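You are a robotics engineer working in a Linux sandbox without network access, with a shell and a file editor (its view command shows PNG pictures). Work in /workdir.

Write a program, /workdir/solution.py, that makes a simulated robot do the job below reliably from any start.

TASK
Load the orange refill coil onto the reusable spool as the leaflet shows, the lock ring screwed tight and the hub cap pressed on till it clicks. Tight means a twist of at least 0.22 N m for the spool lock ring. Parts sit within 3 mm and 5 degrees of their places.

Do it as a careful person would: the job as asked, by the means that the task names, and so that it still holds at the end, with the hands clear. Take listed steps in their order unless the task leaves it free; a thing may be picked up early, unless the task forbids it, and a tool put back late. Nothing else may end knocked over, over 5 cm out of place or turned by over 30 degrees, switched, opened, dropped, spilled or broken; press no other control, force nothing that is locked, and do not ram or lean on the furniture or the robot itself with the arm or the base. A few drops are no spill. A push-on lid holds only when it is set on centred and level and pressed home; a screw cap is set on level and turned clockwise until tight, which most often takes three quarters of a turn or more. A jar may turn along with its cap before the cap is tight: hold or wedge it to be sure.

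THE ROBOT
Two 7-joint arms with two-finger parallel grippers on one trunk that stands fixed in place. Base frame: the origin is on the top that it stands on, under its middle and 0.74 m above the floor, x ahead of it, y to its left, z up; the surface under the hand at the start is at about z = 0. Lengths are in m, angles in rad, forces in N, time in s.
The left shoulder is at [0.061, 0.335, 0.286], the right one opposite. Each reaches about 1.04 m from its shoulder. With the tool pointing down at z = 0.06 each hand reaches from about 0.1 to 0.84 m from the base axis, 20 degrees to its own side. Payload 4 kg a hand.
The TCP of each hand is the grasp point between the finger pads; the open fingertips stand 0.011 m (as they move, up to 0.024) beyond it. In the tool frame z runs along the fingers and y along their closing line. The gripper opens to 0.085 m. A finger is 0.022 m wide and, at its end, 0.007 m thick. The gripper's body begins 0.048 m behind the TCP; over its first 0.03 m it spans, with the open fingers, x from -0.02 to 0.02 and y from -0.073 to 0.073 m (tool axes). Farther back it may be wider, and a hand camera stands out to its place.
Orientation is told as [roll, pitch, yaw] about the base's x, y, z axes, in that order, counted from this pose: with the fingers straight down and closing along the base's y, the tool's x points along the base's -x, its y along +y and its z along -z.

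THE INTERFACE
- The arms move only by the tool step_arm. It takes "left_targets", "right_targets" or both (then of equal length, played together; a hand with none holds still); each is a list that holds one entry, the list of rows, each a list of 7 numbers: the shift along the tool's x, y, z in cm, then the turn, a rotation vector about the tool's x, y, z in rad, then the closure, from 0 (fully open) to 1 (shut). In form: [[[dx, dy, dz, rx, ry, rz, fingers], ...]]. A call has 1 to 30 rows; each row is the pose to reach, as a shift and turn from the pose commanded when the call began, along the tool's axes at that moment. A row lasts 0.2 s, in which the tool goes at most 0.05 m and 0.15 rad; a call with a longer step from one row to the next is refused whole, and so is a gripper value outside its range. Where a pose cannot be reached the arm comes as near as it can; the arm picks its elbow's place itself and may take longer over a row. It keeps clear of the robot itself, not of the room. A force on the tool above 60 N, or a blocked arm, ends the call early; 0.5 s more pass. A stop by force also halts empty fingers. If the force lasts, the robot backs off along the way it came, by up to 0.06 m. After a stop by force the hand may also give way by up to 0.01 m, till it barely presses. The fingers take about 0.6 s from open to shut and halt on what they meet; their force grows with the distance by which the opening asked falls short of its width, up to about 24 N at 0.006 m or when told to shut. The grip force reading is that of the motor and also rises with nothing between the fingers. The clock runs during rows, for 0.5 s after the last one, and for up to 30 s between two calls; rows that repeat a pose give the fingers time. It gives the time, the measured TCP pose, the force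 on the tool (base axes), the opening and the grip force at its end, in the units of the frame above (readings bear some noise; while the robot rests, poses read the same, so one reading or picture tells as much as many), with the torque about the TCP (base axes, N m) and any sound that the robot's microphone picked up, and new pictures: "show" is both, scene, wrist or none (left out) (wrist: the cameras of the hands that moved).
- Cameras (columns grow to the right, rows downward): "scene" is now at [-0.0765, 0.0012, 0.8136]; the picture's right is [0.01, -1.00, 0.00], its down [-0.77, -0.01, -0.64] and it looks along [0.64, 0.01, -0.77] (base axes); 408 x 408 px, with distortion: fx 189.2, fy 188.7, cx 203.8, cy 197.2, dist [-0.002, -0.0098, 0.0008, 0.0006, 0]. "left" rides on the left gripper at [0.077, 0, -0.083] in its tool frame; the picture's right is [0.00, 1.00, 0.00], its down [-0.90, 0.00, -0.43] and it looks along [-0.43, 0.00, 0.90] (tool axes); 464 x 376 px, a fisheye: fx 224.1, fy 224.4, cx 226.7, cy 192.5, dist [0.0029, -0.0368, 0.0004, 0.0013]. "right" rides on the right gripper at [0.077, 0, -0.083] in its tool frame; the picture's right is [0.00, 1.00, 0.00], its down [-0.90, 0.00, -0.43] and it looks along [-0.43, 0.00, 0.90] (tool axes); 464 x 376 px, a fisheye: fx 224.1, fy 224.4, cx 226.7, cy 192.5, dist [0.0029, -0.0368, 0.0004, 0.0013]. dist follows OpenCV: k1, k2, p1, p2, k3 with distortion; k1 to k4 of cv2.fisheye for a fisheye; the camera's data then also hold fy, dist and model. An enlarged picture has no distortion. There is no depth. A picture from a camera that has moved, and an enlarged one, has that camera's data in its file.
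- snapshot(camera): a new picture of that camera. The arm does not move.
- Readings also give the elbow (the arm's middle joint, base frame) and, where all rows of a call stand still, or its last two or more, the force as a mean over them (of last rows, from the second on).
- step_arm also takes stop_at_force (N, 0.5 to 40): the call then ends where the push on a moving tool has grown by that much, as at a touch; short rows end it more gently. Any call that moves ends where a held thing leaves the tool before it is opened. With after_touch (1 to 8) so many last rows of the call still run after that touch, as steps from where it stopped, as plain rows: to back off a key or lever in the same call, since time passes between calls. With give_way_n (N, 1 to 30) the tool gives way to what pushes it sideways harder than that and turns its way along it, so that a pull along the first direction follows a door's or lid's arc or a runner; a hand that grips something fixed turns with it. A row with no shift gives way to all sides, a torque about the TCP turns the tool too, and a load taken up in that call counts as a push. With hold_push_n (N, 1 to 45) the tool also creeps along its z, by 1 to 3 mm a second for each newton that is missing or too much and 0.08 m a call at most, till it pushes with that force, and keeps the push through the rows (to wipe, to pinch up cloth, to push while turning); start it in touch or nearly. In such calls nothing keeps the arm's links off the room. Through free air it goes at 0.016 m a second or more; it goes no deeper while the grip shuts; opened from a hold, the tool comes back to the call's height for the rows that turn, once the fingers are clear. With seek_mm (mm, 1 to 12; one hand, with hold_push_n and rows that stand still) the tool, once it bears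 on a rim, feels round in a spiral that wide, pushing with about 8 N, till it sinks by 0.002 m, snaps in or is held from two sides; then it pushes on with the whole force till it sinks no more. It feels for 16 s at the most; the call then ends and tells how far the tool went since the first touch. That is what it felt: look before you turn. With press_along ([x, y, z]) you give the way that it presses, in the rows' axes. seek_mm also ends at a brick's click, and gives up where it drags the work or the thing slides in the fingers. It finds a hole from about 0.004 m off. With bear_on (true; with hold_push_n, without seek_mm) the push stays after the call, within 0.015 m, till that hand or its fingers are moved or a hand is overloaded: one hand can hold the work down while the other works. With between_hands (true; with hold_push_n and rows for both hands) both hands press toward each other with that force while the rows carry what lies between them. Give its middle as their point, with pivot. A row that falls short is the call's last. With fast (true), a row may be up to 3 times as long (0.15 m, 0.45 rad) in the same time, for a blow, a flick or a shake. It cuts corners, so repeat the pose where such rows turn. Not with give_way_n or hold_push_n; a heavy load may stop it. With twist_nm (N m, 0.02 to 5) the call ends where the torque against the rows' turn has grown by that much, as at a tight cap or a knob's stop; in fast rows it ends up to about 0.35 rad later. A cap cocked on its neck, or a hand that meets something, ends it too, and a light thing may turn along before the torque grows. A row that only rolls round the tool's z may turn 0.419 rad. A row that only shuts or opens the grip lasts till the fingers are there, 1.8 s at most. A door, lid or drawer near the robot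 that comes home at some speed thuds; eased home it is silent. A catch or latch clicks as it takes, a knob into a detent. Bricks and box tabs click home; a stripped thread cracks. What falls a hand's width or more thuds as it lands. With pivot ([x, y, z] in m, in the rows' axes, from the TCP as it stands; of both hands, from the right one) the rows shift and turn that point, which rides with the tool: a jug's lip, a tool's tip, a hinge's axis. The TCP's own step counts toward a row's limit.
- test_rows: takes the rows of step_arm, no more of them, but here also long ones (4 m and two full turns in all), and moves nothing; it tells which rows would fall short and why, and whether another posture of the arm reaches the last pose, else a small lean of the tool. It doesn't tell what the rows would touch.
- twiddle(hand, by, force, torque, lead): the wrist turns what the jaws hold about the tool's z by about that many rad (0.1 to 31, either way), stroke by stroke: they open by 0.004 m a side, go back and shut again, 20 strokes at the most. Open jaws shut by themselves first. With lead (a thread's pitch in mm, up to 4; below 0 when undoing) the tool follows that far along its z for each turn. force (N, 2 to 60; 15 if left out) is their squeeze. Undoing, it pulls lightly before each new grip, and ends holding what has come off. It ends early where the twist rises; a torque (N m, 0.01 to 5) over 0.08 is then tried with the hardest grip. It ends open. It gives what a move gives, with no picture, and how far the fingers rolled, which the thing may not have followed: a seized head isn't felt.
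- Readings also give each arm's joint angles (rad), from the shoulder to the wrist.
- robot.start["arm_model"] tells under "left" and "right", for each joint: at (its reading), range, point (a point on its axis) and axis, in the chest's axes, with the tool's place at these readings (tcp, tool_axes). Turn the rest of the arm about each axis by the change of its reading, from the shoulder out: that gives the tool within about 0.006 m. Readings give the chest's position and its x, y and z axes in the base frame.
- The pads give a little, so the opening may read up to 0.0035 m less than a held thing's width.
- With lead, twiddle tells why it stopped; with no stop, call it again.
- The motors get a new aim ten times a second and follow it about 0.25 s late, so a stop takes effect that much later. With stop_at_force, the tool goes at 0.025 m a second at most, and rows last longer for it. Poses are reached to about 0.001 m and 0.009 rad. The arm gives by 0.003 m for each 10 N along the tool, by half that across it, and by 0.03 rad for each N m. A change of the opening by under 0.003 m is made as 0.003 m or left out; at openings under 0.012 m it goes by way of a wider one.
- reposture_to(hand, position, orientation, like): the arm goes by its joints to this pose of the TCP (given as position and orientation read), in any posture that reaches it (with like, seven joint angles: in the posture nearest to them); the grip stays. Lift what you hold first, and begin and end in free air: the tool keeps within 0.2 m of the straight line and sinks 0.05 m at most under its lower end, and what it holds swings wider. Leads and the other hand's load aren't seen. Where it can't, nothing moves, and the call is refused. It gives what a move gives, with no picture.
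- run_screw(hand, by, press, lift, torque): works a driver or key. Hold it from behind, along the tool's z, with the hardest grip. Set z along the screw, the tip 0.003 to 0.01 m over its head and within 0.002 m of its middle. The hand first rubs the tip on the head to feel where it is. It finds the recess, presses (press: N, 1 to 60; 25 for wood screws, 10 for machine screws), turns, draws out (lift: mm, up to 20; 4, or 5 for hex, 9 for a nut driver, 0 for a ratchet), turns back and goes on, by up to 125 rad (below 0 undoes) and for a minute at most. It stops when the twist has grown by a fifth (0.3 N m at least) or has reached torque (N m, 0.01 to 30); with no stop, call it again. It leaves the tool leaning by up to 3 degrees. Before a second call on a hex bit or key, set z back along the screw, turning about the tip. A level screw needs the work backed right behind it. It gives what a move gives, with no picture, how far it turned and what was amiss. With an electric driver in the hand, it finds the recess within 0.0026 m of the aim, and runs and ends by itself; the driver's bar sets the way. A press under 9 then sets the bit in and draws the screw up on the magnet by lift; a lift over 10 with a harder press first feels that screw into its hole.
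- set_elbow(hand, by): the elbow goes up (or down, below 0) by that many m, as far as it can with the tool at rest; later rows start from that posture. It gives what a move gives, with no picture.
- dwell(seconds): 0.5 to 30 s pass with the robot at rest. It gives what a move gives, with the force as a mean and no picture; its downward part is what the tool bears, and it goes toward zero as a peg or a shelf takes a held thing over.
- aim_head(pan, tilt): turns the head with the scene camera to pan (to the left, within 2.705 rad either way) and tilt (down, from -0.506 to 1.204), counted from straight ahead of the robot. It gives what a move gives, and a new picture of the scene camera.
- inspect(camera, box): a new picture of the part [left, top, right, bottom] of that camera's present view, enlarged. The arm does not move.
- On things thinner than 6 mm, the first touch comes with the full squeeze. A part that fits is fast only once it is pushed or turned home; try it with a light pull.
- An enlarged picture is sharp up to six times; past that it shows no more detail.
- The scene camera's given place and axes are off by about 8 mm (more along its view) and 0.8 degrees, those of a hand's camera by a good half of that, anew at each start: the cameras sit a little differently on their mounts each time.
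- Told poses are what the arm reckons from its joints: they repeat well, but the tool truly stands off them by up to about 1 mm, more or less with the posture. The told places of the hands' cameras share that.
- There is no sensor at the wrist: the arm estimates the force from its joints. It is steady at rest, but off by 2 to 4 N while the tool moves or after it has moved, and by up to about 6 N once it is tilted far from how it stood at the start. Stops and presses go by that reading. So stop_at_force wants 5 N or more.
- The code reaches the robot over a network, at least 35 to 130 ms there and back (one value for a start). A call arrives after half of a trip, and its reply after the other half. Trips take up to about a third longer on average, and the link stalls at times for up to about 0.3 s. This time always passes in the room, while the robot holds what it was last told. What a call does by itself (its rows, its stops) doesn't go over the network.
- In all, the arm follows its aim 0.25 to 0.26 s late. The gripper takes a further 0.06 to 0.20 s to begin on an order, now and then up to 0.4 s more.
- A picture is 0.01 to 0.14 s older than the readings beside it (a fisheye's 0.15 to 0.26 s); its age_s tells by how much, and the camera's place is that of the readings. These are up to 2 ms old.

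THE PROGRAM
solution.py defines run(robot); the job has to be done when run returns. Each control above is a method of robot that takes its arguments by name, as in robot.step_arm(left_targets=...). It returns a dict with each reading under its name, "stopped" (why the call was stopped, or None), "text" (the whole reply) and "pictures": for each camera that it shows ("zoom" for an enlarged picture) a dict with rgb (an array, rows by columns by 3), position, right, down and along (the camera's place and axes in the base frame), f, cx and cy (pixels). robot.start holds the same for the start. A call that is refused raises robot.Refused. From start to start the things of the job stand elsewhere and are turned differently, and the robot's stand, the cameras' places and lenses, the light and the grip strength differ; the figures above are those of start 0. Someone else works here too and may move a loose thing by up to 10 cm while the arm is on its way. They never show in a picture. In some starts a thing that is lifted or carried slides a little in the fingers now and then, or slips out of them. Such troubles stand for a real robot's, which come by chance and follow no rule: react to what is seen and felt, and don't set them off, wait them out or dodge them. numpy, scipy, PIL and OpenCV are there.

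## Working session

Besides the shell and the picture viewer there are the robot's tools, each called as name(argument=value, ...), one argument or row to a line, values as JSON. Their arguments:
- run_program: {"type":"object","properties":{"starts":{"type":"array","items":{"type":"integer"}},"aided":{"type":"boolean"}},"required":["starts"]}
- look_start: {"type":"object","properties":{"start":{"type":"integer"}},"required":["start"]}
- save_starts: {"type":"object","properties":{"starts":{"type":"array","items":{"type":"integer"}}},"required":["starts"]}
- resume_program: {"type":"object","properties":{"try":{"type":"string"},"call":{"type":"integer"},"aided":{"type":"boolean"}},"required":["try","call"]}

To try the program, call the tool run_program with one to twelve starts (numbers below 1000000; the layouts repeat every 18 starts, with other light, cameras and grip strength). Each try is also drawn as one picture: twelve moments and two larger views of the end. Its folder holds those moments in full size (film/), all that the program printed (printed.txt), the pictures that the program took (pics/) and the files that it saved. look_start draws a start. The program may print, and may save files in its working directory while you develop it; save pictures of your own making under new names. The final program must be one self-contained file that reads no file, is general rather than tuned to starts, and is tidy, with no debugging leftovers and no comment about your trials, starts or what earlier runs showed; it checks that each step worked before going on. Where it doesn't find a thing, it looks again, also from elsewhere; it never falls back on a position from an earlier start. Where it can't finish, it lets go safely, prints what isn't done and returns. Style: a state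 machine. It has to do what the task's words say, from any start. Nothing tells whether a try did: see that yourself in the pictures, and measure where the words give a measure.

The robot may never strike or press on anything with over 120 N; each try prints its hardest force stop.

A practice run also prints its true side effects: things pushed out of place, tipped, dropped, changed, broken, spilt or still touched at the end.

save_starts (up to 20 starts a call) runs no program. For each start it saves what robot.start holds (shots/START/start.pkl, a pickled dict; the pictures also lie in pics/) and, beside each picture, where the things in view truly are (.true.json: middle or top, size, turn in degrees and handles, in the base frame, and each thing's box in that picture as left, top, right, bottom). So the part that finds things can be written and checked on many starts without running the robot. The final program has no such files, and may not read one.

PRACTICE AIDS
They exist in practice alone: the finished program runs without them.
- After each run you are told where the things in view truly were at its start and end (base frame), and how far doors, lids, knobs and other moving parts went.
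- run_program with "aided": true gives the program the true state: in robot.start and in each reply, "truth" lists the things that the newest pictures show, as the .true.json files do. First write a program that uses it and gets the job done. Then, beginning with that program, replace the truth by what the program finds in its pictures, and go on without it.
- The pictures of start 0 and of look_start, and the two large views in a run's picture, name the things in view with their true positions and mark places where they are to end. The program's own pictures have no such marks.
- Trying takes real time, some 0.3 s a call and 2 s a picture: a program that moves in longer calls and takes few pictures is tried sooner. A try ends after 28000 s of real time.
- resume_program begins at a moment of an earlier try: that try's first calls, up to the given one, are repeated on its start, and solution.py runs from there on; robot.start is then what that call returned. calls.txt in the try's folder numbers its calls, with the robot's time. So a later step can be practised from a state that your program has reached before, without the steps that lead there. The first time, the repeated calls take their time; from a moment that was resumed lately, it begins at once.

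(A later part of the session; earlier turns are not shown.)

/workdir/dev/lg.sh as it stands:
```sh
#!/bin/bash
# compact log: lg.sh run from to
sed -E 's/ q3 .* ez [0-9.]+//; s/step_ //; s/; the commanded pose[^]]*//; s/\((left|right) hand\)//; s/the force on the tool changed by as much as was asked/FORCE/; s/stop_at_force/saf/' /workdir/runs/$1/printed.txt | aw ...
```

```bash
cd /workdir; dev/lg.sh 012_start1 | cut -c1-200 | head -330 | grep -v "^ *[0-9]* [lr] t=.*w 0.08[45]" 
```

```text
== find_spool (refill coil) after call 0
== find_part (refill coil) after call 24
== measure_part (refill coil) after call 27
# best 2.0s refill coil [0.6100 0.0391 0.0076] tilt 8.07 (8.04 0.25) yaw 21.74 mid [0.613  0.0392 0.0283] q 0.84 [0] TRUE [0.613, 0.039, 0.028] yaw -9.0 tilt 8
== pick (refill coil) after call 33
# take it cost 0.03 of best 0.03 twist, lean (-0.5488102578699618, array([-0.0044,  0.1407,  0.    ]))
  35 l t=53.6 [0.6618, 0.0555, 0.0963] [0.133, -0.047, 1.944] F [0.5, 0.4, -1.4] T [-0.15, 0.14, 0.01] w 0.0388  
  37 l t=56.2 [0.657, 0.0548, 0.0566] [0.131, -0.047, 1.944] F [1.1, 1.8, 0.1] T [-0.38, 0.1, 0.12] w 0.0388 {'saf': 10} 
  38 l t=57.5 [0.6574, 0.0548, 0.0568] [0.131, -0.047, 1.944] F [2.3, 1.4, 0.1] T [-0.37, 0.08, 0.06] w 0.0273  
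  39 l t=58.7 [0.657, 0.0547, 0.0767] [0.128, -0.047, 1.944] F [0.7, 0.2, -4.3] T [-0.09, -0.03, -0.26] w 0.0273  
# pick refill coil [0.6099 0.0390 0.0067] tilt 7.69 (7.65 0.43) yaw 21.78 mid [0.6127 0.0392 0.0275] q 0.83 [1] TRUE [0.613, 0.039, 0.048] yaw -8.0 tilt 8
# pick refill coil [0.6102 0.0391 0.0074] tilt 7.83 (7.80 0.27) yaw 21.72 mid [0.613  0.0392 0.0282] q 0.79 [2] TRUE [0.613, 0.039, 0.048] yaw -8.0 tilt 8
== carry (refill coil) after call 39
  40 l t=62.0 [0.5029, -0.02, 0.1524] [0.005, 0.002, 1.569] F [1.8, 1.0, -3.8] T [-0.01, 0.18, -0.04] w 0.0273  
# measure_grip refill coil [0.4602 -0.0201 0.0976] tilt 0.25 (0.16 0.19) yaw 0.16 mid [ 0.4603 -0.02    0.1186] q 0.72 [3] TRUE [0.46, -0.02, 0.118] yaw -30.0 tilt 0
  42 l t=63.3 [0.5018, -0.0208, 0.1479] [0.003, 0.002, 1.569] F [1.2, 1.4, -3.5] T [-0.2, 0.15, -0.03] w 0.0273  
  43 l t=64.3 [0.5036, -0.0193, 0.1484] [0.003, 0.002, 1.569] F [0.6, 0.5, -3.8] T [-0.15, -0.01, -0.09] w 0.0273  
  44 l t=65.3 [0.5024, -0.0201, 0.1476] [0.0, -0.009, 1.569] F [0.5, 0.3, -3.2] T [-0.12, 0.02, -0.08] w 0.0273  
== fit_coil (refill coil) after call 44
  45 l t=68.6 [0.5023, -0.0201, 0.1048] [0.0, -0.007, 1.569] F [0.6, 0.1, 0.5] T [-0.27, 0.01, 0.08] w 0.0273 {'saf': 12} 
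  46 l t=69.8 [0.5024, -0.0202, 0.1046] [0.0, -0.007, 1.569] F [0.6, 0.5, 3.9] T [-0.25, 0.21, 0.08] w 0.0308  
  47 l t=71.5 [0.5027, -0.0199, 0.1703] [-0.002, -0.007, 1.569] F [1.4, 0.6, -2.0] T [-0.3, 0.27, -0.26] w 0.0308  
== check (refill coil) after call 47
# survey spool body [0.4601 -0.0199 0.0090] tilt 0.00 (-0.00 -0.00) yaw 0.15 mid [ 0.4601 -0.0199  0.048 ] q 1.00 [4] TRUE [0.46, -0.02, 0.048] yaw 90.0 tilt 0
# best 0.2s refill coil [0.4605 -0.0203 0.0134] tilt 0.57 (-0.41 0.39) yaw 0.28 mid [ 0.4604 -0.0201  0.0344] q 0.75 [5] TRUE [0.46, -0.02, 0.034] yaw -30.0 tilt 0
== find_part (top flange) after call 51
== measure_part (top flange) after call 54
# best 0.2s top flange [0.4930 0.2171 0.0171] tilt 0.01 (0.01 0.00) yaw 98.71 mid [0.493  0.2171 0.0241] q 0.78 [6] TRUE [0.493, 0.217, 0.024] yaw 9.0 tilt 0
== pick (top flange) after call 60
# take it cost 0.00 of best 0.00 twist, lean (-0.9527901355250403, array([-0.    ,  0.0002,  0.    ]))
  62 l t=88.5 [0.4928, 0.217, 0.0836] [-0.003, -0.007, 1.548] F [1.5, -0.3, 0.8] T [-0.05, 0.25, 0.1] w 0.0683  
  64 l t=91.2 [0.4931, 0.2173, 0.0439] [-0.003, -0.007, 1.548] F [0.7, 0.7, 0.4] T [-0.21, 0.19, -0.05] w 0.0683 {'saf': 10} 
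  65 l t=93.0 [0.493, 0.2174, 0.0441] [-0.005, -0.007, 1.548] F [0.3, 0.6, 0.3] T [-0.17, 0.16, -0.06] w 0.056  
  66 l t=94.2 [0.4931, 0.2174, 0.0642] [-0.005, -0.007, 1.548] F [1.1, 0.5, -2.5] T [-0.12, 0.17, -0.25] w 0.056  
# pick top flange [0.4930 0.2173 0.0170] tilt 0.21 (0.02 0.21) yaw 98.64 mid [0.493  0.2173 0.024 ] q 0.80 [7] TRUE [0.493, 0.217, 0.044] yaw 9.0 tilt 0
# pick top flange [0.4930 0.2172 0.0170] tilt 0.20 (0.02 0.20) yaw 98.71 mid [0.493  0.2173 0.024 ] q 0.77 [8] TRUE [0.493, 0.217, 0.044] yaw 9.0 tilt 0
== carry (top flange) after call 66
  67 l t=98.0 [0.4595, -0.0206, 0.1245] [-0.01, -0.009, 2.963] F [1.2, 0.7, -1.3] T [-0.25, 0.28, -0.11] w 0.056  
# measure_grip top flange [0.4596 -0.0204 0.0972] tilt 0.28 (-0.13 -0.25) yaw 179.81 mid [ 0.4596 -0.0205  0.1042] q 0.75 [9] TRUE [0.459, -0.02, 0.104] yaw 90.0 tilt 0
  69 l t=99.2 [0.4594, -0.0202, 0.1196] [-0.01, -0.011, 2.963] F [1.1, 0.6, -0.1] T [-0.26, 0.2, -0.05] w 0.056  
  70 l t=100.2 [0.4604, -0.0199, 0.1208] [-0.012, -0.01, 2.972] F [0.0, -0.4, -1.6] T [-0.17, 0.04, -0.18] w 0.056  
== fit_flange (top flange) after call 70
  71 l t=101.7 [0.4597, -0.0202, 0.1093] [-0.012, -0.01, 2.972] F [0.4, -0.6, -1.1] T [-0.18, 0.12, 0.19] w 0.056 {'saf': 12} 
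  72 l t=103.5 [0.4603, -0.0201, 0.0899] [-0.012, -0.01, 2.972] F [1.0, -0.1, -0.1] T [-0.13, 0.27, 0.07] w 0.056 {'saf': 12} 
  73 l t=105.0 [0.4605, -0.0202, 0.0829] [-0.007, -0.009, 2.972] F [1.0, 0.5, 4.0] T [-0.23, 0.32, 0.07] w 0.056 {'saf': 12} 
  74 l t=106.0 [0.46, -0.0197, 0.0838] [-0.009, -0.009, 2.972] F [0.6, 0.4, 0.1] T [-0.27, 0.19, 0.01] w 0.056  
  75 l t=107.5 [0.46, -0.0197, 0.0839] [-0.009, -0.009, 2.972] F [0.9, 0.2, 0.2] T [-0.25, 0.23, 0.0] w 0.0675  
  76 l t=109.3 [0.46, -0.0208, 0.1706] [-0.009, -0.009, 2.972] F [1.5, -0.5, -2.1] T [-0.06, 0.12, -0.26] w 0.0675  
== check (top flange) after call 76
# survey spool body [0.4601 -0.0199 0.0090] tilt 0.00 (-0.00 0.00) yaw 0.15 mid [ 0.4601 -0.0199  0.048 ] q 1.00 [10] TRUE [0.46, -0.02, 0.048] yaw 90.0 tilt 0
# best 0.2s top flange [0.4601 -0.0198 0.0557] tilt 0.10 (-0.04 -0.09) yaw 179.99 mid [ 0.4601 -0.0198  0.0627] q 0.78 [11] TRUE [0.46, -0.02, 0.063] yaw 90.0 tilt 0
== find_part (lock ring) after call 80
== measure_part (lock ring) after call 83
# best 2.1s lock ring [0.5964 0.3704 0.0071] tilt 12.48 (8.45 9.05) yaw 0.03 mid [0.5973 0.3713 0.013 ] q 0.79 [12] TRUE [0.597, 0.371, 0.012] yaw 35.0 tilt 12
== pick (lock ring) after call 89
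# take it cost 0.08 of best 0.08 twist, lean (0.5884264857557593, array([-0.1592,  0.1487,  0.    ]))
  91 l t=127.2 [0.6036, 0.3811, 0.0687] [0.169, -0.136, 3.081] F [1.7, 0.8, -2.0] T [-0.31, 0.26, -0.05] w 0.0683  
  92 l t=128.3 [0.6058, 0.3799, 0.0677] [0.169, -0.136, 3.079] F [0.7, 2.5, -0.5] T [-0.59, 0.27, 0.03] w 0.0683  
  94 l t=130.9 [0.6001, 0.3737, 0.0284] [0.176, -0.138, 3.025] F [0.9, 0.4, 0.0] T [-0.03, 0.15, 0.16] w 0.0683 {'saf': 10} 
  95 l t=132.7 [0.6002, 0.3737, 0.0287] [0.176, -0.136, 3.025] F [1.0, 0.2, 0.0] T [-0.01, 0.17, 0.15] w 0.056  
  96 l t=133.9 [0.6004, 0.3738, 0.0486] [0.175, -0.136, 3.025] F [1.0, 1.4, -3.2] T [-0.33, 0.26, -0.22] w 0.056  
# pick lock ring [0.5960 0.3702 0.0057] tilt 12.71 (7.94 9.79) yaw 0.23 mid [0.5968 0.3712 0.0115] q 0.80 [13] TRUE [0.597, 0.371, 0.032] yaw 35.0 tilt 12
# pick lock ring [0.5964 0.3704 0.0067] tilt 12.80 (8.67 9.27) yaw -3.00 mid [0.5973 0.3714 0.0126] q 0.77 [14] TRUE [0.597, 0.371, 0.032] yaw 35.0 tilt 12
== carry (lock ring) after call 96
  97 l t=138.8 [0.4737, 0.015, 0.1191] [0.011, -0.012, 3.072] F [1.6, 0.1, -1.8] T [-0.21, 0.34, -0.18] w 0.056  
  98 l t=140.3 [0.4603, -0.0202, 0.119] [-0.003, -0.005, 3.074] F [1.1, -0.2, -0.1] T [-0.01, 0.37, -0.18] w 0.056  
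# measure_grip lock ring [0.4599 -0.0202 0.0969] tilt 0.18 (0.18 0.00) yaw -0.17 mid [ 0.4599 -0.0202  0.1029] q 0.97 [15] TRUE [0.459, -0.02, 0.102] yaw 38.0 tilt 1
  100 l t=141.5 [0.4607, -0.0202, 0.1148] [-0.003, -0.005, 3.074] F [1.6, 1.0, -0.8] T [-0.07, 0.35, 0.02] w 0.056  
== fit_ring (lock ring) after call 100
  101 l t=143.2 [0.4608, -0.0203, 0.1005] [-0.005, -0.005, 3.075] F [1.7, 0.1, 0.2] T [-0.2, 0.15, 0.04] w 0.056 {'saf': 12} 
  102 l t=144.4 [0.4609, -0.0203, 0.1004] [-0.005, -0.005, 3.075] F [-1.0, 2.3, 9.7] T [-0.12, 0.23, 0.03] w 0.056 {'saf': 12} 
  103 l t=148.1 [0.4597, -0.0208, 0.1] [-0.005, -0.003, 1.51] F [-1.4, 2.1, 8.9] T [0.03, 0.26, 0.13] w 0.056  
  104 l t=149.1 [0.4597, -0.0208, 0.1] [-0.005, -0.003, 1.51] F [1.2, -0.3, 0.3] T [-0.07, 0.23, 0.11] w 0.056  
  105 l t=150.5 [0.4597, -0.0203, 0.0998] [-0.002, -0.003, 1.508] F [1.1, 0.7, -1.0] T [-0.15, 0.2, 0.0] w 0.0689  
== tighten (lock ring) after call 105
  106 l t=151.6 [0.4599, -0.0203, 0.1007] [-0.002, -0.003, 1.508] F [0.6, 0.8, -1.1] T [-0.13, 0.12, -0.09] w 0.0689  
  107 twidd l t=213.9 [0.4597, -0.0202, 0.096] [0.007, -0.005, -1.115] F [1.5, 0.5, -1.0] T [-0.14, 0.33, -0.15] w 0.0696 {'by': np.float64(28.57632743017464), 'force': 20, 'torque': 0.35, 'lead': 2.5
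  108 twidd l t=239.3 [0.46, -0.02, 0.0955] [-0.009, -0.007, 0.719] F [1.9, 1.1, -0.5] T [-0.24, 0.4, -0.08] w 0.0696 {'by': np.float64(13.39232743017464), 'force': 20, 'torque': 0.35, 'lead': 2.5} ['
  109 l t=242.2 [0.4602, -0.02, 0.0955] [-0.009, 0.004, 2.079] F [1.7, 1.0, -1.1] T [-0.19, 0.22, -0.19] w 0.0696  
  110 l t=243.9 [0.4603, -0.0202, 0.0957] [-0.009, 0.003, 2.075] F [2.5, 0.8, -1.1] T [-0.25, 0.34, -0.12] w 0.056  
  111 l t=244.9 [0.4601, -0.0197, 0.0957] [-0.008, 0.005, 2.03] F [1.5, 0.6, 0.2] T [-0.16, 0.28, 0.19] w 0.0556  
  112 l t=246.0 [0.4602, -0.0199, 0.0957] [-0.009, 0.005, 1.969] F [0.7, -0.3, -0.9] T [-0.11, 0.19, 0.34] w 0.0556  
  113 l t=247.0 [0.4602, -0.0198, 0.0958] [-0.009, 0.005, 1.911] F [0.8, 0.1, -0.2] T [-0.1, 0.24, 0.39] w 0.0556  
  114 l t=248.0 [0.4602, -0.0198, 0.0958] [-0.009, 0.007, 1.85] F [0.1, -1.0, -0.2] T [0.02, 0.23, 0.31] w 0.056  
  115 l t=249.1 [0.4602, -0.0199, 0.0958] [-0.009, 0.007, 1.793] F [1.2, -0.3, -0.4] T [-0.11, 0.47, 0.24] w 0.056  
  116 l t=250.1 [0.4602, -0.0198, 0.0958] [-0.009, 0.007, 1.731] F [1.1, -0.5, -0.1] T [-0.06, 0.35, 0.17] w 0.0556  
  117 l t=251.2 [0.4602, -0.0197, 0.0958] [-0.009, 0.007, 1.675] F [1.0, 0.7, -0.1] T [-0.26, 0.39, 0.46] w 0.0556  
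  118 l t=252.2 [0.46, -0.0193, 0.0958] [-0.009, 0.005, 1.616] F [1.6, -0.1, -0.2] T [-0.21, 0.42, 0.48] w 0.056  
  119 l t=253.2 [0.46, -0.0194, 0.0958] [-0.009, 0.005, 1.551] F [0.5, -0.2, -1.2] T [-0.12, 0.13, 0.34] w 0.056  
  120 l t=254.3 [0.46, -0.0193, 0.0958] [-0.01, 0.005, 1.545] F [1.5, 0.1, -0.1] T [-0.09, 0.66, 0.12] w 0.056  
  121 l t=255.7 [0.46, -0.0193, 0.0956] [-0.011, 0.005, 1.534] F [0.8, 0.1, -1.1] T [-0.1, 0.25, -0.08] w 0.0679  
  122 l t=257.6 [0.4604, -0.0197, 0.1701] [-0.011, 0.005, 1.536] F [0.5, 0.0, -2.9] T [-0.25, 0.05, -0.31] w 0.0679  
== check (lock ring) after call 122
# survey spool body [0.4601 -0.0199 0.0090] tilt 0.00 (-0.00 0.00) yaw 0.15 mid [ 0.4601 -0.0199  0.048 ] q 1.00 [16] TRUE [0.46, -0.02, 0.048] yaw 89.0 tilt 0
# best 0.1s lock ring [0.4600 -0.0199 0.0690] tilt 0.84 (-0.23 -0.81) yaw 0.48 mid [ 0.46   -0.0199  0.075 ] q 0.97 [17] TRUE [0.46, -0.02, 0.076] yaw 28.0 tilt 0
== find_part (desiccant capsule) after call 126
== measure_part (desiccant capsule) after call 129
# best 0.1s desiccant capsule [0.5184 -0.3898 0.0093] tilt 0.08 (0.05 0.06) yaw 0.02 mid [ 0.5184 -0.3898  0.0353] q 1.00 [18] TRUE [0.518, -0.39, 0.035] yaw -168.0 tilt 0
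== pick (desiccant capsule) after call 135
# take it cost 0.00 of best 0.00 twist, lean (0.5911869454096981, array([-0.0011,  0.0009,  0.    ]))
  137 r t=273.1 [0.5178, -0.3897, 0.113] [0.0, -0.002, -1.909] F [-0.9, 1.4, 0.4] T [-0.36, -0.03, 0.05] w 0.0427  
  139 r t=275.8 [0.518, -0.3896, 0.0731] [-0.005, -0.002, -1.981] F [-0.4, 1.7, 1.0] T [-0.31, -0.09, 0.11] w 0.0423 {'saf': 10} 
  140 r t=277.2 [0.5179, -0.3897, 0.0734] [-0.002, -0.002, -1.988] F [0.1, 1.5, 0.6] T [-0.31, 0.05, 0.1] w 0.0301  
  141 r t=278.5 [0.5176, -0.3895, 0.0935] [-0.002, 0.0, -1.988] F [-0.6, 0.9, -0.5] T [-0.17, -0.05, -0.1] w 0.0301  
# pick desiccant capsule [0.5183 -0.3902 0.0091] tilt 0.11 (-0.11 0.01) yaw 0.06 mid [ 0.5183 -0.3902  0.0351] q 0.99 [19] TRUE [0.518, -0.39, 0.055] yaw -168.0 tilt 1
# pick desiccant capsule [0.5184 -0.3898 0.0096] tilt 0.10 (-0.00 0.10) yaw -4.26 mid [ 0.5184 -0.3898  0.0356] q 0.99 [20] TRUE [0.518, -0.39, 0.055] yaw -168.0 tilt 1
== carry (desiccant capsule) after call 141
  142 r t=283.5 [0.4602, -0.0202, 0.1607] [0.0, 0.002, -1.915] F [-1.0, -0.4, -0.1] T [0.03, -0.15, 0.12] w 0.0301  
  143 r t=284.5 [0.4599, -0.0198, 0.1612] [0.0, 0.004, -1.915] F [-1.2, -0.4, 0.0] T [0.04, -0.21, 0.11] w 0.0301  
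# measure_grip desiccant capsule [0.4606 -0.0200 0.0948] tilt 4.21 (-0.99 -4.09) yaw -0.15 mid [ 0.4601 -0.0218  0.1207] q 0.81 [21] TRUE [0.46, -0.02, 0.123] yaw -164.0 tilt 1
  145 r t=285.8 [0.4604, -0.0154, 0.1591] [0.009, -0.065, -1.913] F [-0.1, -0.1, 0.6] T [-0.09, -0.06, 0.1] w 0.0301  
== fit_capsule (desiccant capsule) after call 145
  146 r t=287.2 [0.4607, -0.0151, 0.149] [0.009, -0.065, -1.915] F [0.2, -0.5, 0.9] T [0.13, 0.13, 0.35] w 0.0301 {'saf': 12} 
  147 r t=289.8 [0.4604, -0.0169, 0.1141] [0.007, -0.068, -1.914] F [-0.1, -2.4, 3.3] T [-0.3, 0.25, 0.29] w 0.0301 {'saf': 12} 
  148 r t=290.9 [0.4604, -0.0169, 0.1141] [0.007, -0.068, -1.914] F [0.2, -2.3, 2.6] T [-0.29, 0.24, 0.29] w 0.0301  
  149 r t=292.5 [0.4603, -0.0169, 0.1139] [0.007, -0.068, -1.914] F [0.6, 1.5, 1.3] T [-0.29, 0.21, 0.28] w 0.0357  
  150 r t=294.2 [0.4609, -0.0132, 0.1708] [0.009, -0.064, -1.913] F [-0.2, -0.6, -0.7] T [0.08, -0.03, 0.11] w 0.0357  
== check (desiccant capsule) after call 150
# survey spool body [0.4603 -0.0196 0.0090] tilt 0.00 (0.00 0.00) yaw 0.15 mid [ 0.4603 -0.0196  0.048 ] q 0.99 [22] TRUE [0.46, -0.02, 0.048] yaw 89.0 tilt 0
# best 0.1s desiccant capsule [0.4586 -0.0167 0.0430] tilt 4.73 (2.14 -4.21) yaw 0.87 mid [ 0.4596 -0.0186  0.0689] q 0.77 [23] TRUE [0.46, -0.02, 0.068] yaw -163.0 tilt 0
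desiccant capsule: it does not sit on the spool
== recover (desiccant capsule) after call 154
# survey spool body [0.4603 -0.0196 0.0090] tilt 0.00 (-0.00 -0.00) yaw 0.15 mid [ 0.4603 -0.0196  0.048 ] q 0.97 [24] TRUE [0.46, -0.02, 0.048] yaw 89.0 tilt 0
== find_part (desiccant capsule) after call 160
== measure_part (desiccant capsule) after call 163
# best 0.1s desiccant capsule [0.4608 -0.0187 0.0424] tilt 2.35 (-0.84 -2.19) yaw -0.26 mid [ 0.4604 -0.0197  0.0683] q 0.99 [25] TRUE [0.46, -0.02, 0.068] yaw -163.0 tilt 0
== check (desiccant capsule) after call 169
# survey spool body [0.4601 -0.0196 0.0090] tilt 0.00 (-0.00 0.00) yaw 0.15 mid [ 0.4601 -0.0196  0.048 ] q 0.97 [26] TRUE [0.46, -0.02, 0.048] yaw 89.0 tilt 0
# best 0.1s desiccant capsule [0.4608 -0.0183 0.0433] tilt 2.32 (-0.69 -2.21) yaw 0.52 mid [ 0.4605 -0.0193  0.0693] q 0.77 [27] TRUE [0.46, -0.02, 0.068] yaw -163.0 tilt 0
== find_part (hub cap) after call 173
== measure_part (hub cap) after call 176
# best 0.1s hub cap [0.4400 -0.2817 0.0076] tilt 0.73 (0.26 -0.68) yaw -1.26 mid [ 0.44   -0.2818  0.0166] q 0.99 [28] TRUE [0.44, -0.282, 0.018] yaw 92.0 tilt 0
== pick (hub cap) after call 182
# take it cost 0.44 of best 0.44 twist, lean (-0.6192199944818451, array([ 0.0119,  0.0046, -0.    ]))
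  184 r t=331.4 [0.4396, -0.2826, 0.0752] [-0.012, -0.007, -3.119] F [-2.8, -1.2, 1.1] T [0.01, -0.37, 0.03] w 0.0549  
  186 r t=334.0 [0.4397, -0.2816, 0.035] [-0.01, -0.009, -3.128] F [-1.7, -0.3, -0.3] T [-0.05, -0.17, 0.19] w 0.0549 {'saf': 10} 
  187 r t=335.9 [0.44, -0.2816, 0.0353] [-0.01, -0.016, -3.127] F [-2.1, 0.0, -0.3] T [-0.14, -0.23, 0.13] w 0.0427  
  188 r t=337.1 [0.4394, -0.2818, 0.0559] [-0.01, -0.016, -3.127] F [-1.6, 1.0, -0.6] T [-0.18, -0.21, -0.08] w 0.0427  
# pick hub cap [0.4401 -0.2818 0.0083] tilt 1.72 (-1.72 -0.02) yaw -1.03 mid [ 0.4398 -0.2819  0.0173] q 1.00 [29] TRUE [0.44, -0.282, 0.039] yaw 92.0 tilt 0
# pick hub cap [0.4399 -0.2818 0.0081] tilt 0.86 (0.73 -0.44) yaw -1.54 mid [ 0.44   -0.2818  0.0171] q 0.94 [30] TRUE [0.44, -0.282, 0.039] yaw 92.0 tilt 0
== carry (hub cap) after call 188
  189 r t=341.3 [0.4597, -0.0193, 0.1329] [-0.002, -0.005, -3.095] F [-2.2, -1.0, -0.7] T [0.03, -0.41, 0.15] w 0.0423  
# measure_grip hub cap [0.4612 -0.0192 0.1085] tilt 0.09 (0.09 0.01) yaw 0.29 mid [ 0.4612 -0.0192  0.1175] q 1.00 [31] TRUE [0.46, -0.02, 0.116] yaw 98.0 tilt 2
  191 r t=342.5 [0.4577, -0.019, 0.1259] [0.0, -0.005, -3.095] F [-1.5, -0.1, 0.4] T [0.04, -0.31, 0.14] w 0.0423  
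  192 r t=343.6 [0.4587, -0.0204, 0.1248] [0.0, -0.005, -3.103] F [-1.4, -0.1, 0.3] T [0.04, -0.04, 0.18] w 0.0423  
  193 r t=344.6 [0.4591, -0.0196, 0.1261] [-0.011, -0.005, -3.095] F [-1.1, -0.8, -0.1] T [0.0, -0.09, 0.21] w 0.0423  
== fit_cap (hub cap) after call 193
  194 r t=346.0 [0.4594, -0.0193, 0.1139] [-0.009, -0.005, -3.095] F [0.1, 0.0, 0.8] T [-0.11, 0.06, 0.35] w 0.0423 {'saf': 12} 
  195 r t=347.7 [0.4596, -0.0194, 0.1102] [-0.009, -0.005, -3.095] F [-1.1, -1.4, 7.5] T [-0.21, -0.04, 0.22] w 0.0423 {'saf': 12} 
  196 r t=348.7 [0.4591, -0.0198, 0.1104] [-0.009, -0.005, -3.095] F [0.6, 0.0, 0.7] T [-0.07, 0.01, 0.27] w 0.0423  
  197 r t=350.0 [0.4589, -0.0199, 0.1105] [-0.009, -0.005, -3.095] F [0.1, 0.3, 0.4] T [-0.08, 0.03, 0.27] w 0.0549  
  198 r t=351.6 [0.4593, -0.0194, 0.171] [-0.009, -0.003, -3.095] F [-0.4, 0.6, 0.0] T [-0.25, 0.1, 0.03] w 0.0549  
== press (hub cap) after call 198
  199 r t=352.8 [0.4608, -0.0199, 0.1389] [-0.002, 0.005, -3.095] F [0.1, 1.8, 0.7] T [-0.34, 0.17, 0.14] w 0.0  
  200 r t=353.9 [0.46, -0.0193, 0.1381] [-0.002, -0.004, -3.095] F [0.0, 1.3, 0.1] T [-0.32, 0.13, 0.18] w 0.0  
  201 r t=355.5 [0.4598, -0.0193, 0.13] [-0.002, -0.004, -3.095] F [-0.1, 2.8, 0.0] T [-0.41, 0.08, 0.24] w 0.0  
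  202 r t=356.8 [0.4602, -0.0194, 0.1263] [-0.002, -0.004, -3.095] F [-0.4, 2.7, -0.1] T [-0.53, -0.01, 0.28] w 0.0  
  203 r t=358.0 [0.4606, -0.0188, 0.126] [-0.004, 0.0, -3.094] F [-0.6, 1.7, 6.5] T [-0.56, -0.06, 0.26] w 0.0  
  204 r t=359.2 [0.4608, -0.0188, 0.1259] [-0.004, 0.0, -3.094] F [-2.7, -0.3, 13.9] T [-0.6, 0.02, 0.25] w 0.0  
  205 r t=360.5 [0.4606, -0.0189, 0.1249] [-0.004, 0.0, -3.094] F [-4.5, -1.1, 19.6] T [-0.62, 0.1, 0.23] w 0.0  ['heard: snap']
  206 r t=361.7 [0.4606, -0.0189, 0.1249] [-0.005, 0.002, -3.094] F [-6.4, -2.6, 26.6] T [-0.66, 0.17, 0.22] w 0.0  
  207 r t=362.9 [0.4606, -0.0188, 0.1248] [-0.005, 0.002, -3.094] F [-8.3, -4.3, 33.8] T [-0.68, 0.24, 0.22] w 0.0  
  208 r t=364.2 [0.4607, -0.0188, 0.1248] [-0.005, 0.002, -3.094] F [-10.1, -5.8, 40.9] T [-0.72, 0.31, 0.22] w 0.0  
  209 r t=365.4 [0.4607, -0.0188, 0.1247] [-0.007, 0.002, -3.095] F [-12.2, -7.3, 48.0] T [-0.78, 0.34, 0.23] w 0.0  
  210 r t=367.1 [0.4596, -0.0189, 0.1381] [-0.003, -0.003, -3.094] F [-0.4, 1.8, -1.5] T [-0.3, 0.04, -0.06] w 0.0  
== check (hub cap) after call 210
# survey spool body [0.4602 -0.0191 0.0090] tilt 0.00 (-0.00 0.00) yaw 0.15 mid [ 0.4602 -0.0191  0.048 ] q 0.80 [32] TRUE [0.46, -0.02, 0.048] yaw 89.0 tilt 0
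# check hub cap [0.4600 -0.0194 0.0823] tilt 1.78 (0.78 -1.60) yaw 0.51 mid [ 0.4602 -0.0196  0.0913] q 0.83 [33] TRUE [0.46, -0.02, 0.092] yaw 98.0 tilt 0
== press (hub cap) after call 214
  215 r t=372.9 [0.4596, -0.0191, 0.1383] [-0.005, 0.0, -1.696] F [-1.6, -0.2, 0.5] T [-0.14, 0.07, 0.12] w 0.0  
  216 r t=374.6 [0.4603, -0.0188, 0.1295] [-0.005, 0.0, -1.696] F [-1.4, 0.1, 1.1] T [-0.13, 0.0, 0.11] w 0.0  
  217 r t=375.8 [0.46, -0.0189, 0.126] [-0.005, 0.0, -1.696] F [-1.1, 0.5, 0.5] T [-0.15, -0.09, 0.08] w 0.0  
  218 r t=377.1 [0.4601, -0.0186, 0.125] [-0.003, 0.0, -1.696] F [-2.9, -0.6, 6.3] T [-0.21, -0.07, 0.09] w 0.0  
  219 r t=378.3 [0.4601, -0.0186, 0.1249] [-0.003, 0.0, -1.696] F [-4.8, -2.4, 13.6] T [-0.25, -0.02, 0.08] w 0.0  
  220 r t=379.5 [0.4601, -0.0185, 0.1249] [-0.002, 0.0, -1.697] F [-6.8, -4.0, 20.7] T [-0.31, 0.04, 0.08] w 0.0  
  221 r t=380.8 [0.4601, -0.0185, 0.1249] [0.0, 0.0, -1.697] F [-8.7, -5.6, 28.0] T [-0.36, 0.08, 0.08] w 0.0  
  222 r t=382.0 [0.4601, -0.0185, 0.1248] [0.0, 0.0, -1.697] F [-10.7, -7.4, 35.2] T [-0.38, 0.14, 0.08] w 0.0  
  223 r t=383.2 [0.4602, -0.0185, 0.1248] [0.002, 0.001, -1.697] F [-12.7, -9.1, 42.4] T [-0.42, 0.18, 0.09] w 0.0  
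  224 r t=384.5 [0.4602, -0.0184, 0.1247] [0.002, 0.001, -1.697] F [-14.6, -10.6, 49.7] T [-0.47, 0.22, 0.08] w 0.0  
  225 r t=386.1 [0.4601, -0.0191, 0.1381] [-0.005, 0.0, -1.696] F [-1.8, 1.7, -1.6] T [-0.24, -0.07, -0.17] w 0.0  
== check (hub cap) after call 225
# survey spool body [0.4605 -0.0194 0.0090] tilt 0.00 (0.00 0.00) yaw 0.15 mid [ 0.4605 -0.0194  0.048 ] q 1.00 [34] TRUE [0.46, -0.019, 0.048] yaw 89.0 tilt 0
# check hub cap [0.4604 -0.0194 0.0826] tilt 0.26 (-0.16 0.21) yaw -0.14 mid [ 0.4604 -0.0194  0.0916] q 0.93 [35] TRUE [0.46, -0.019, 0.092] yaw 98.0 tilt 0
== press (hub cap) after call 229
  230 r t=391.8 [0.4598, -0.0189, 0.1376] [-0.002, -0.007, -3.098] F [-1.2, 0.7, -0.5] T [-0.15, -0.1, 0.1] w 0.0  
  231 r t=392.9 [0.4609, -0.019, 0.139] [-0.002, 0.002, -3.098] F [-1.4, 1.0, -0.6] T [-0.16, -0.07, 0.08] w 0.0  
  232 r t=393.9 [0.461, -0.0202, 0.1377] [-0.002, 0.002, -3.098] F [-0.7, 1.4, -0.3] T [-0.26, 0.11, 0.05] w 0.0  
  233 r t=395.5 [0.4601, -0.0201, 0.1301] [-0.002, 0.002, -3.098] F [-0.1, 0.2, 0.7] T [-0.01, 0.03, 0.26] w 0.0  
  234 r t=396.8 [0.4604, -0.0199, 0.1261] [-0.002, 0.002, -3.098] F [-0.1, 0.3, 1.0] T [-0.09, 0.09, 0.18] w 0.0  
  235 r t=398.0 [0.4608, -0.02, 0.125] [-0.002, 0.002, -3.098] F [-1.3, -0.3, 7.3] T [-0.17, 0.15, 0.27] w 0.0  
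  236 r t=399.2 [0.4608, -0.02, 0.1249] [-0.002, 0.002, -3.098] F [-3.2, -1.9, 14.3] T [-0.2, 0.22, 0.27] w 0.0  
  237 r t=400.5 [0.4609, -0.02, 0.1249] [-0.004, 0.002, -3.098] F [-5.1, -3.6, 21.5] T [-0.23, 0.29, 0.27] w 0.0  
  238 r t=401.7 [0.4609, -0.02, 0.1248] [-0.004, 0.003, -3.098] F [-7.2, -5.1, 28.6] T [-0.28, 0.32, 0.27] w 0.0  
  239 r t=403.0 [0.4609, -0.02, 0.1248] [-0.004, 0.003, -3.098] F [-9.0, -6.8, 35.9] T [-0.31, 0.41, 0.28] w 0.0  
  240 r t=404.2 [0.4609, -0.0199, 0.1248] [-0.006, 0.004, -3.098] F [-10.9, -8.3, 42.9] T [-0.35, 0.46, 0.28] w 0.0  
  241 r t=405.4 [0.461, -0.0199, 0.1247] [-0.006, 0.004, -3.098] F [-12.9, -9.9, 50.1] T [-0.39, 0.51, 0.28] w 0.0  
  242 r t=407.1 [0.46, -0.0202, 0.138] [-0.002, 0.002, -3.098] F [-1.1, 0.7, -2.0] T [-0.14, -0.05, -0.09] w 0.0  
== check (hub cap) after call 242
# survey spool body [0.4605 -0.0187 0.0090] tilt 0.00 (0.00 0.00) yaw 0.15 mid [ 0.4605 -0.0187  0.048 ] q 0.93 [36] TRUE [0.461, -0.019, 0.048] yaw 90.0 tilt 0
# check hub cap [0.4604 -0.0189 0.0824] tilt 0.52 (0.49 -0.19) yaw -0.29 mid [ 0.4605 -0.0189  0.0914] q 0.92 [37] TRUE [0.461, -0.019, 0.092] yaw 99.0 tilt 0
== press (hub cap) after call 246
  247 r t=413.3 [0.4598, -0.0191, 0.1382] [0.002, 0.003, -1.7] F [-0.8, -0.3, 0.4] T [0.09, -0.04, 0.08] w 0.0  
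  248 r t=414.9 [0.4602, -0.0192, 0.1298] [0.002, 0.002, -1.7] F [-0.9, 0.9, 1.2] T [-0.08, 0.06, 0.23] w 0.0  
  249 r t=416.2 [0.4605, -0.0189, 0.1259] [0.002, 0.002, -1.7] F [-1.2, 1.5, 1.0] T [-0.24, 0.04, 0.18] w 0.0  
  250 r t=417.4 [0.4608, -0.0188, 0.1251] [0.003, 0.002, -1.7] F [-2.6, 0.1, 6.4] T [-0.3, 0.11, 0.29] w 0.0  
  251 r t=418.6 [0.4608, -0.0187, 0.125] [0.003, 0.002, -1.7] F [-4.6, -1.7, 13.7] T [-0.34, 0.15, 0.29] w 0.0  
  252 r t=419.9 [0.4608, -0.0187, 0.125] [0.005, 0.002, -1.7] F [-6.5, -3.1, 20.8] T [-0.41, 0.2, 0.28] w 0.0  
  253 r t=421.1 [0.4608, -0.0187, 0.125] [0.005, 0.002, -1.7] F [-8.5, -4.7, 28.1] T [-0.46, 0.25, 0.28] w 0.0  
  254 r t=422.4 [0.4609, -0.0187, 0.1249] [0.007, 0.002, -1.7] F [-10.3, -6.5, 35.4] T [-0.48, 0.31, 0.28] w 0.0  
  255 r t=423.6 [0.4609, -0.0186, 0.1249] [0.009, 0.002, -1.7] F [-12.2, -8.1, 42.6] T [-0.53, 0.35, 0.28] w 0.0  
  256 r t=424.8 [0.4609, -0.0186, 0.1248] [0.009, 0.003, -1.7] F [-13.7, -8.3, 49.1] T [-0.54, 0.39, 0.26] w 0.0  
  257 r t=426.5 [0.4604, -0.0193, 0.1379] [0.003, 0.004, -1.7] F [-0.6, 0.6, -0.2] T [-0.01, -0.16, -0.27] w 0.0  
== check (hub cap) after call 257
# survey spool body [0.4607 -0.0188 0.0090] tilt 0.00 (0.00 0.00) yaw 0.15 mid [ 0.4607 -0.0188  0.048 ] q 0.98 [38] TRUE [0.461, -0.019, 0.048] yaw 90.0 tilt 0
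# check hub cap [0.4606 -0.0189 0.0823] tilt 0.35 (0.35 0.01) yaw -0.01 mid [ 0.4606 -0.0189  0.0913] q 0.92 [39] TRUE [0.461, -0.019, 0.092] yaw 99.0 tilt 0
== press (hub cap) after call 261
  262 r t=432.2 [0.4607, -0.0193, 0.1379] [0.002, 0.003, -3.095] F [-1.2, 1.2, 0.9] T [-0.28, -0.05, 0.08] w 0.0  
  263 r t=433.8 [0.4604, -0.0194, 0.1297] [0.002, 0.003, -3.095] F [-0.2, 1.4, 2.1] T [-0.23, 0.05, 0.18] w 0.0  
  264 r t=435.1 [0.4605, -0.0192, 0.126] [0.002, 0.003, -3.095] F [-0.2, 1.3, 2.3] T [-0.21, -0.03, 0.02] w 0.0  
  265 r t=436.3 [0.4607, -0.0192, 0.125] [0.002, 0.003, -3.095] F [-1.6, 0.1, 8.0] T [-0.29, 0.03, -0.03] w 0.0  
  266 r t=437.5 [0.4607, -0.0191, 0.1249] [0.0, 0.003, -3.095] F [-3.4, -1.5, 15.3] T [-0.33, 0.14, -0.02] w 0.0  
  267 r t=438.8 [0.4607, -0.0191, 0.1249] [0.0, 0.003, -3.095] F [-5.5, -3.1, 22.5] T [-0.36, 0.17, -0.02] w 0.0  
  268 r t=440.0 [0.4608, -0.0191, 0.1248] [0.0, 0.003, -3.095] F [-7.3, -4.7, 29.5] T [-0.39, 0.26, -0.03] w 0.0  
  269 r t=441.3 [0.4608, -0.0191, 0.1248] [-0.002, 0.003, -3.094] F [-9.3, -6.2, 36.7] T [-0.45, 0.31, -0.01] w 0.0  
  270 r t=442.5 [0.4608, -0.0191, 0.1248] [-0.002, 0.003, -3.094] F [-11.2, -7.7, 43.9] T [-0.49, 0.37, -0.01] w 0.0  
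  271 r t=443.7 [0.4609, -0.0191, 0.1247] [-0.002, 0.005, -3.094] F [-13.2, -9.3, 50.9] T [-0.53, 0.43, -0.01] w 0.0  
  272 r t=445.4 [0.46, -0.0194, 0.1381] [0.002, 0.003, -3.095] F [0.5, 1.3, -1.0] T [-0.06, 0.2, 0.02] w 0.0  
== check (hub cap) after call 272
# survey spool body [0.4610 -0.0190 0.0090] tilt 0.00 (0.00 0.00) yaw 0.15 mid [ 0.461 -0.019  0.048] q 0.98 [40] TRUE [0.461, -0.019, 0.048] yaw 90.0 tilt 0
# check hub cap [0.4610 -0.0189 0.0830] tilt 0.38 (0.22 0.31) yaw 2.15 mid [ 0.4611 -0.0189  0.092 ] q 0.93 [41] TRUE [0.461, -0.019, 0.092] yaw 99.0 tilt 0
== press (hub cap) after call 276
  277 r t=451.1 [0.4605, -0.0193, 0.1379] [0.002, -0.006, -1.698] F [-0.4, -0.1, 0.4] T [-0.07, 0.07, -0.01] w 0.0  
  278 r t=452.7 [0.4612, -0.0198, 0.1293] [0.002, -0.004, -1.698] F [-0.6, 1.1, 2.4] T [-0.26, 0.17, 0.3] w 0.0  
  279 r t=453.9 [0.4614, -0.0197, 0.1259] [0.002, -0.004, -1.698] F [-0.6, 0.4, 2.4] T [-0.26, -0.09, 0.25] w 0.0  
  280 r t=455.2 [0.4614, -0.0195, 0.125] [0.005, -0.002, -1.698] F [-0.7, 0.0, 7.6] T [-0.3, -0.07, 0.3] w 0.0  
  281 r t=456.4 [0.4614, -0.0195, 0.1249] [0.005, -0.002, -1.698] F [-2.4, -1.7, 14.8] T [-0.35, 0.01, 0.3] w 0.0  
  282 r t=457.7 [0.4614, -0.0195, 0.1249] [0.007, -0.002, -1.698] F [-4.4, -3.4, 22.1] T [-0.38, 0.05, 0.3] w 0.0  
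  283 r t=459.1 [0.4614, -0.0194, 0.1249] [0.009, -0.002, -1.698] F [-6.4, -5.0, 29.3] T [-0.43, 0.08, 0.3] w 0.0  
  284 r t=460.3 [0.4614, -0.0194, 0.1248] [0.009, -0.002, -1.698] F [-8.4, -6.6, 36.5] T [-0.48, 0.11, 0.3] w 0.0  
  285 r t=461.6 [0.4614, -0.0194, 0.1248] [0.011, 0.0, -1.698] F [-10.3, -8.2, 43.6] T [-0.53, 0.15, 0.3] w 0.0  
  286 r t=462.8 [0.4615, -0.0193, 0.1247] [0.011, 0.0, -1.698] F [-12.1, -9.9, 50.7] T [-0.56, 0.21, 0.3] w 0.0  
  287 r t=464.4 [0.4609, -0.0198, 0.1379] [0.002, -0.003, -1.698] F [-1.2, 1.9, 0.0] T [-0.31, 0.2, -0.15] w 0.0  
== check (hub cap) after call 287
# survey spool body [0.4612 -0.0186 0.0090] tilt 0.00 (0.00 0.00) yaw 0.15 mid [ 0.4612 -0.0186  0.048 ] q 1.00 [42] TRUE [0.461, -0.019, 0.048] yaw 90.0 tilt 0
# check hub cap [0.4610 -0.0186 0.0824] tilt 0.16 (0.07 -0.15) yaw 0.16 mid [ 0.4611 -0.0186  0.0914] q 0.92 [43] TRUE [0.461, -0.019, 0.092] yaw 99.0 tilt 0
== press (hub cap) after call 291
  292 r t=470.7 [0.4607, -0.0191, 0.1377] [0.0, 0.004, -3.095] F [0.2, 0.8, 0.2] T [-0.08, 0.13, 0.09] w 0.0  
  293 r t=471.7 [0.4615, -0.0183, 0.1381] [0.0, 0.004, -3.095] F [-0.2, 0.7, 0.6] T [-0.12, 0.04, 0.11] w 0.0  
  294 r t=473.4 [0.4612, -0.0188, 0.1305] [0.0, 0.004, -3.095] F [-0.7, 0.3, 2.0] T [0.09, -0.05, 0.04] w 0.0  
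  295 r t=474.6 [0.4616, -0.0187, 0.126] [0.0, 0.004, -3.095] F [-0.3, 0.6, 1.2] T [-0.03, 0.14, 0.09] w 0.0  
  296 r t=475.8 [0.4616, -0.0182, 0.125] [-0.002, 0.004, -3.095] F [-2.0, -0.4, 6.3] T [-0.03, 0.07, 0.17] w 0.0  
  297 r t=477.1 [0.4616, -0.0182, 0.1249] [-0.002, 0.004, -3.095] F [-3.5, -1.5, 11.6] T [-0.06, 0.12, 0.17] w 0.0  
  298 r t=478.3 [0.4616, -0.0182, 0.1249] [-0.002, 0.004, -3.095] F [-5.5, -3.0, 18.7] T [-0.12, 0.18, 0.17] w 0.0  
  299 r t=479.6 [0.4616, -0.0182, 0.1249] [-0.002, 0.004, -3.095] F [-7.5, -4.7, 25.9] T [-0.14, 0.23, 0.17] w 0.0  
  300 r t=480.8 [0.4617, -0.0182, 0.1248] [-0.004, 0.004, -3.094] F [-9.4, -6.2, 33.0] T [-0.19, 0.29, 0.17] w 0.0  
  301 r t=482.1 [0.4617, -0.0181, 0.1248] [-0.004, 0.006, -3.094] F [-11.5, -7.7, 40.1] T [-0.22, 0.33, 0.17] w 0.0  
  302 r t=483.4 [0.4617, -0.0181, 0.1247] [-0.005, 0.006, -3.094] F [-13.3, -9.3, 47.2] T [-0.25, 0.4, 0.18] w 0.0  
  303 r t=485.0 [0.4613, -0.0184, 0.1382] [0.002, 0.0, -3.103] F [-1.7, -0.2, -0.3] T [-0.05, -0.26, -0.13] w 0.0  
== check (hub cap) after call 303
# survey spool body [0.4609 -0.0184 0.0090] tilt 0.00 (0.00 0.00) yaw 0.15 mid [ 0.4609 -0.0184  0.048 ] q 0.98 [44] TRUE [0.461, -0.019, 0.048] yaw 90.0 tilt 0
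# check hub cap [0.4611 -0.0184 0.0829] tilt 0.65 (0.64 0.14) yaw 1.99 mid [ 0.4612 -0.0184  0.0919] q 0.92 [45] TRUE [0.461, -0.019, 0.092] yaw 99.0 tilt 0
hub cap: it does not go home
== recover (hub cap) after call 307
== finish (hub cap) after call 309
not done: hub cap

SUMMARY hub cap time 494.8
```

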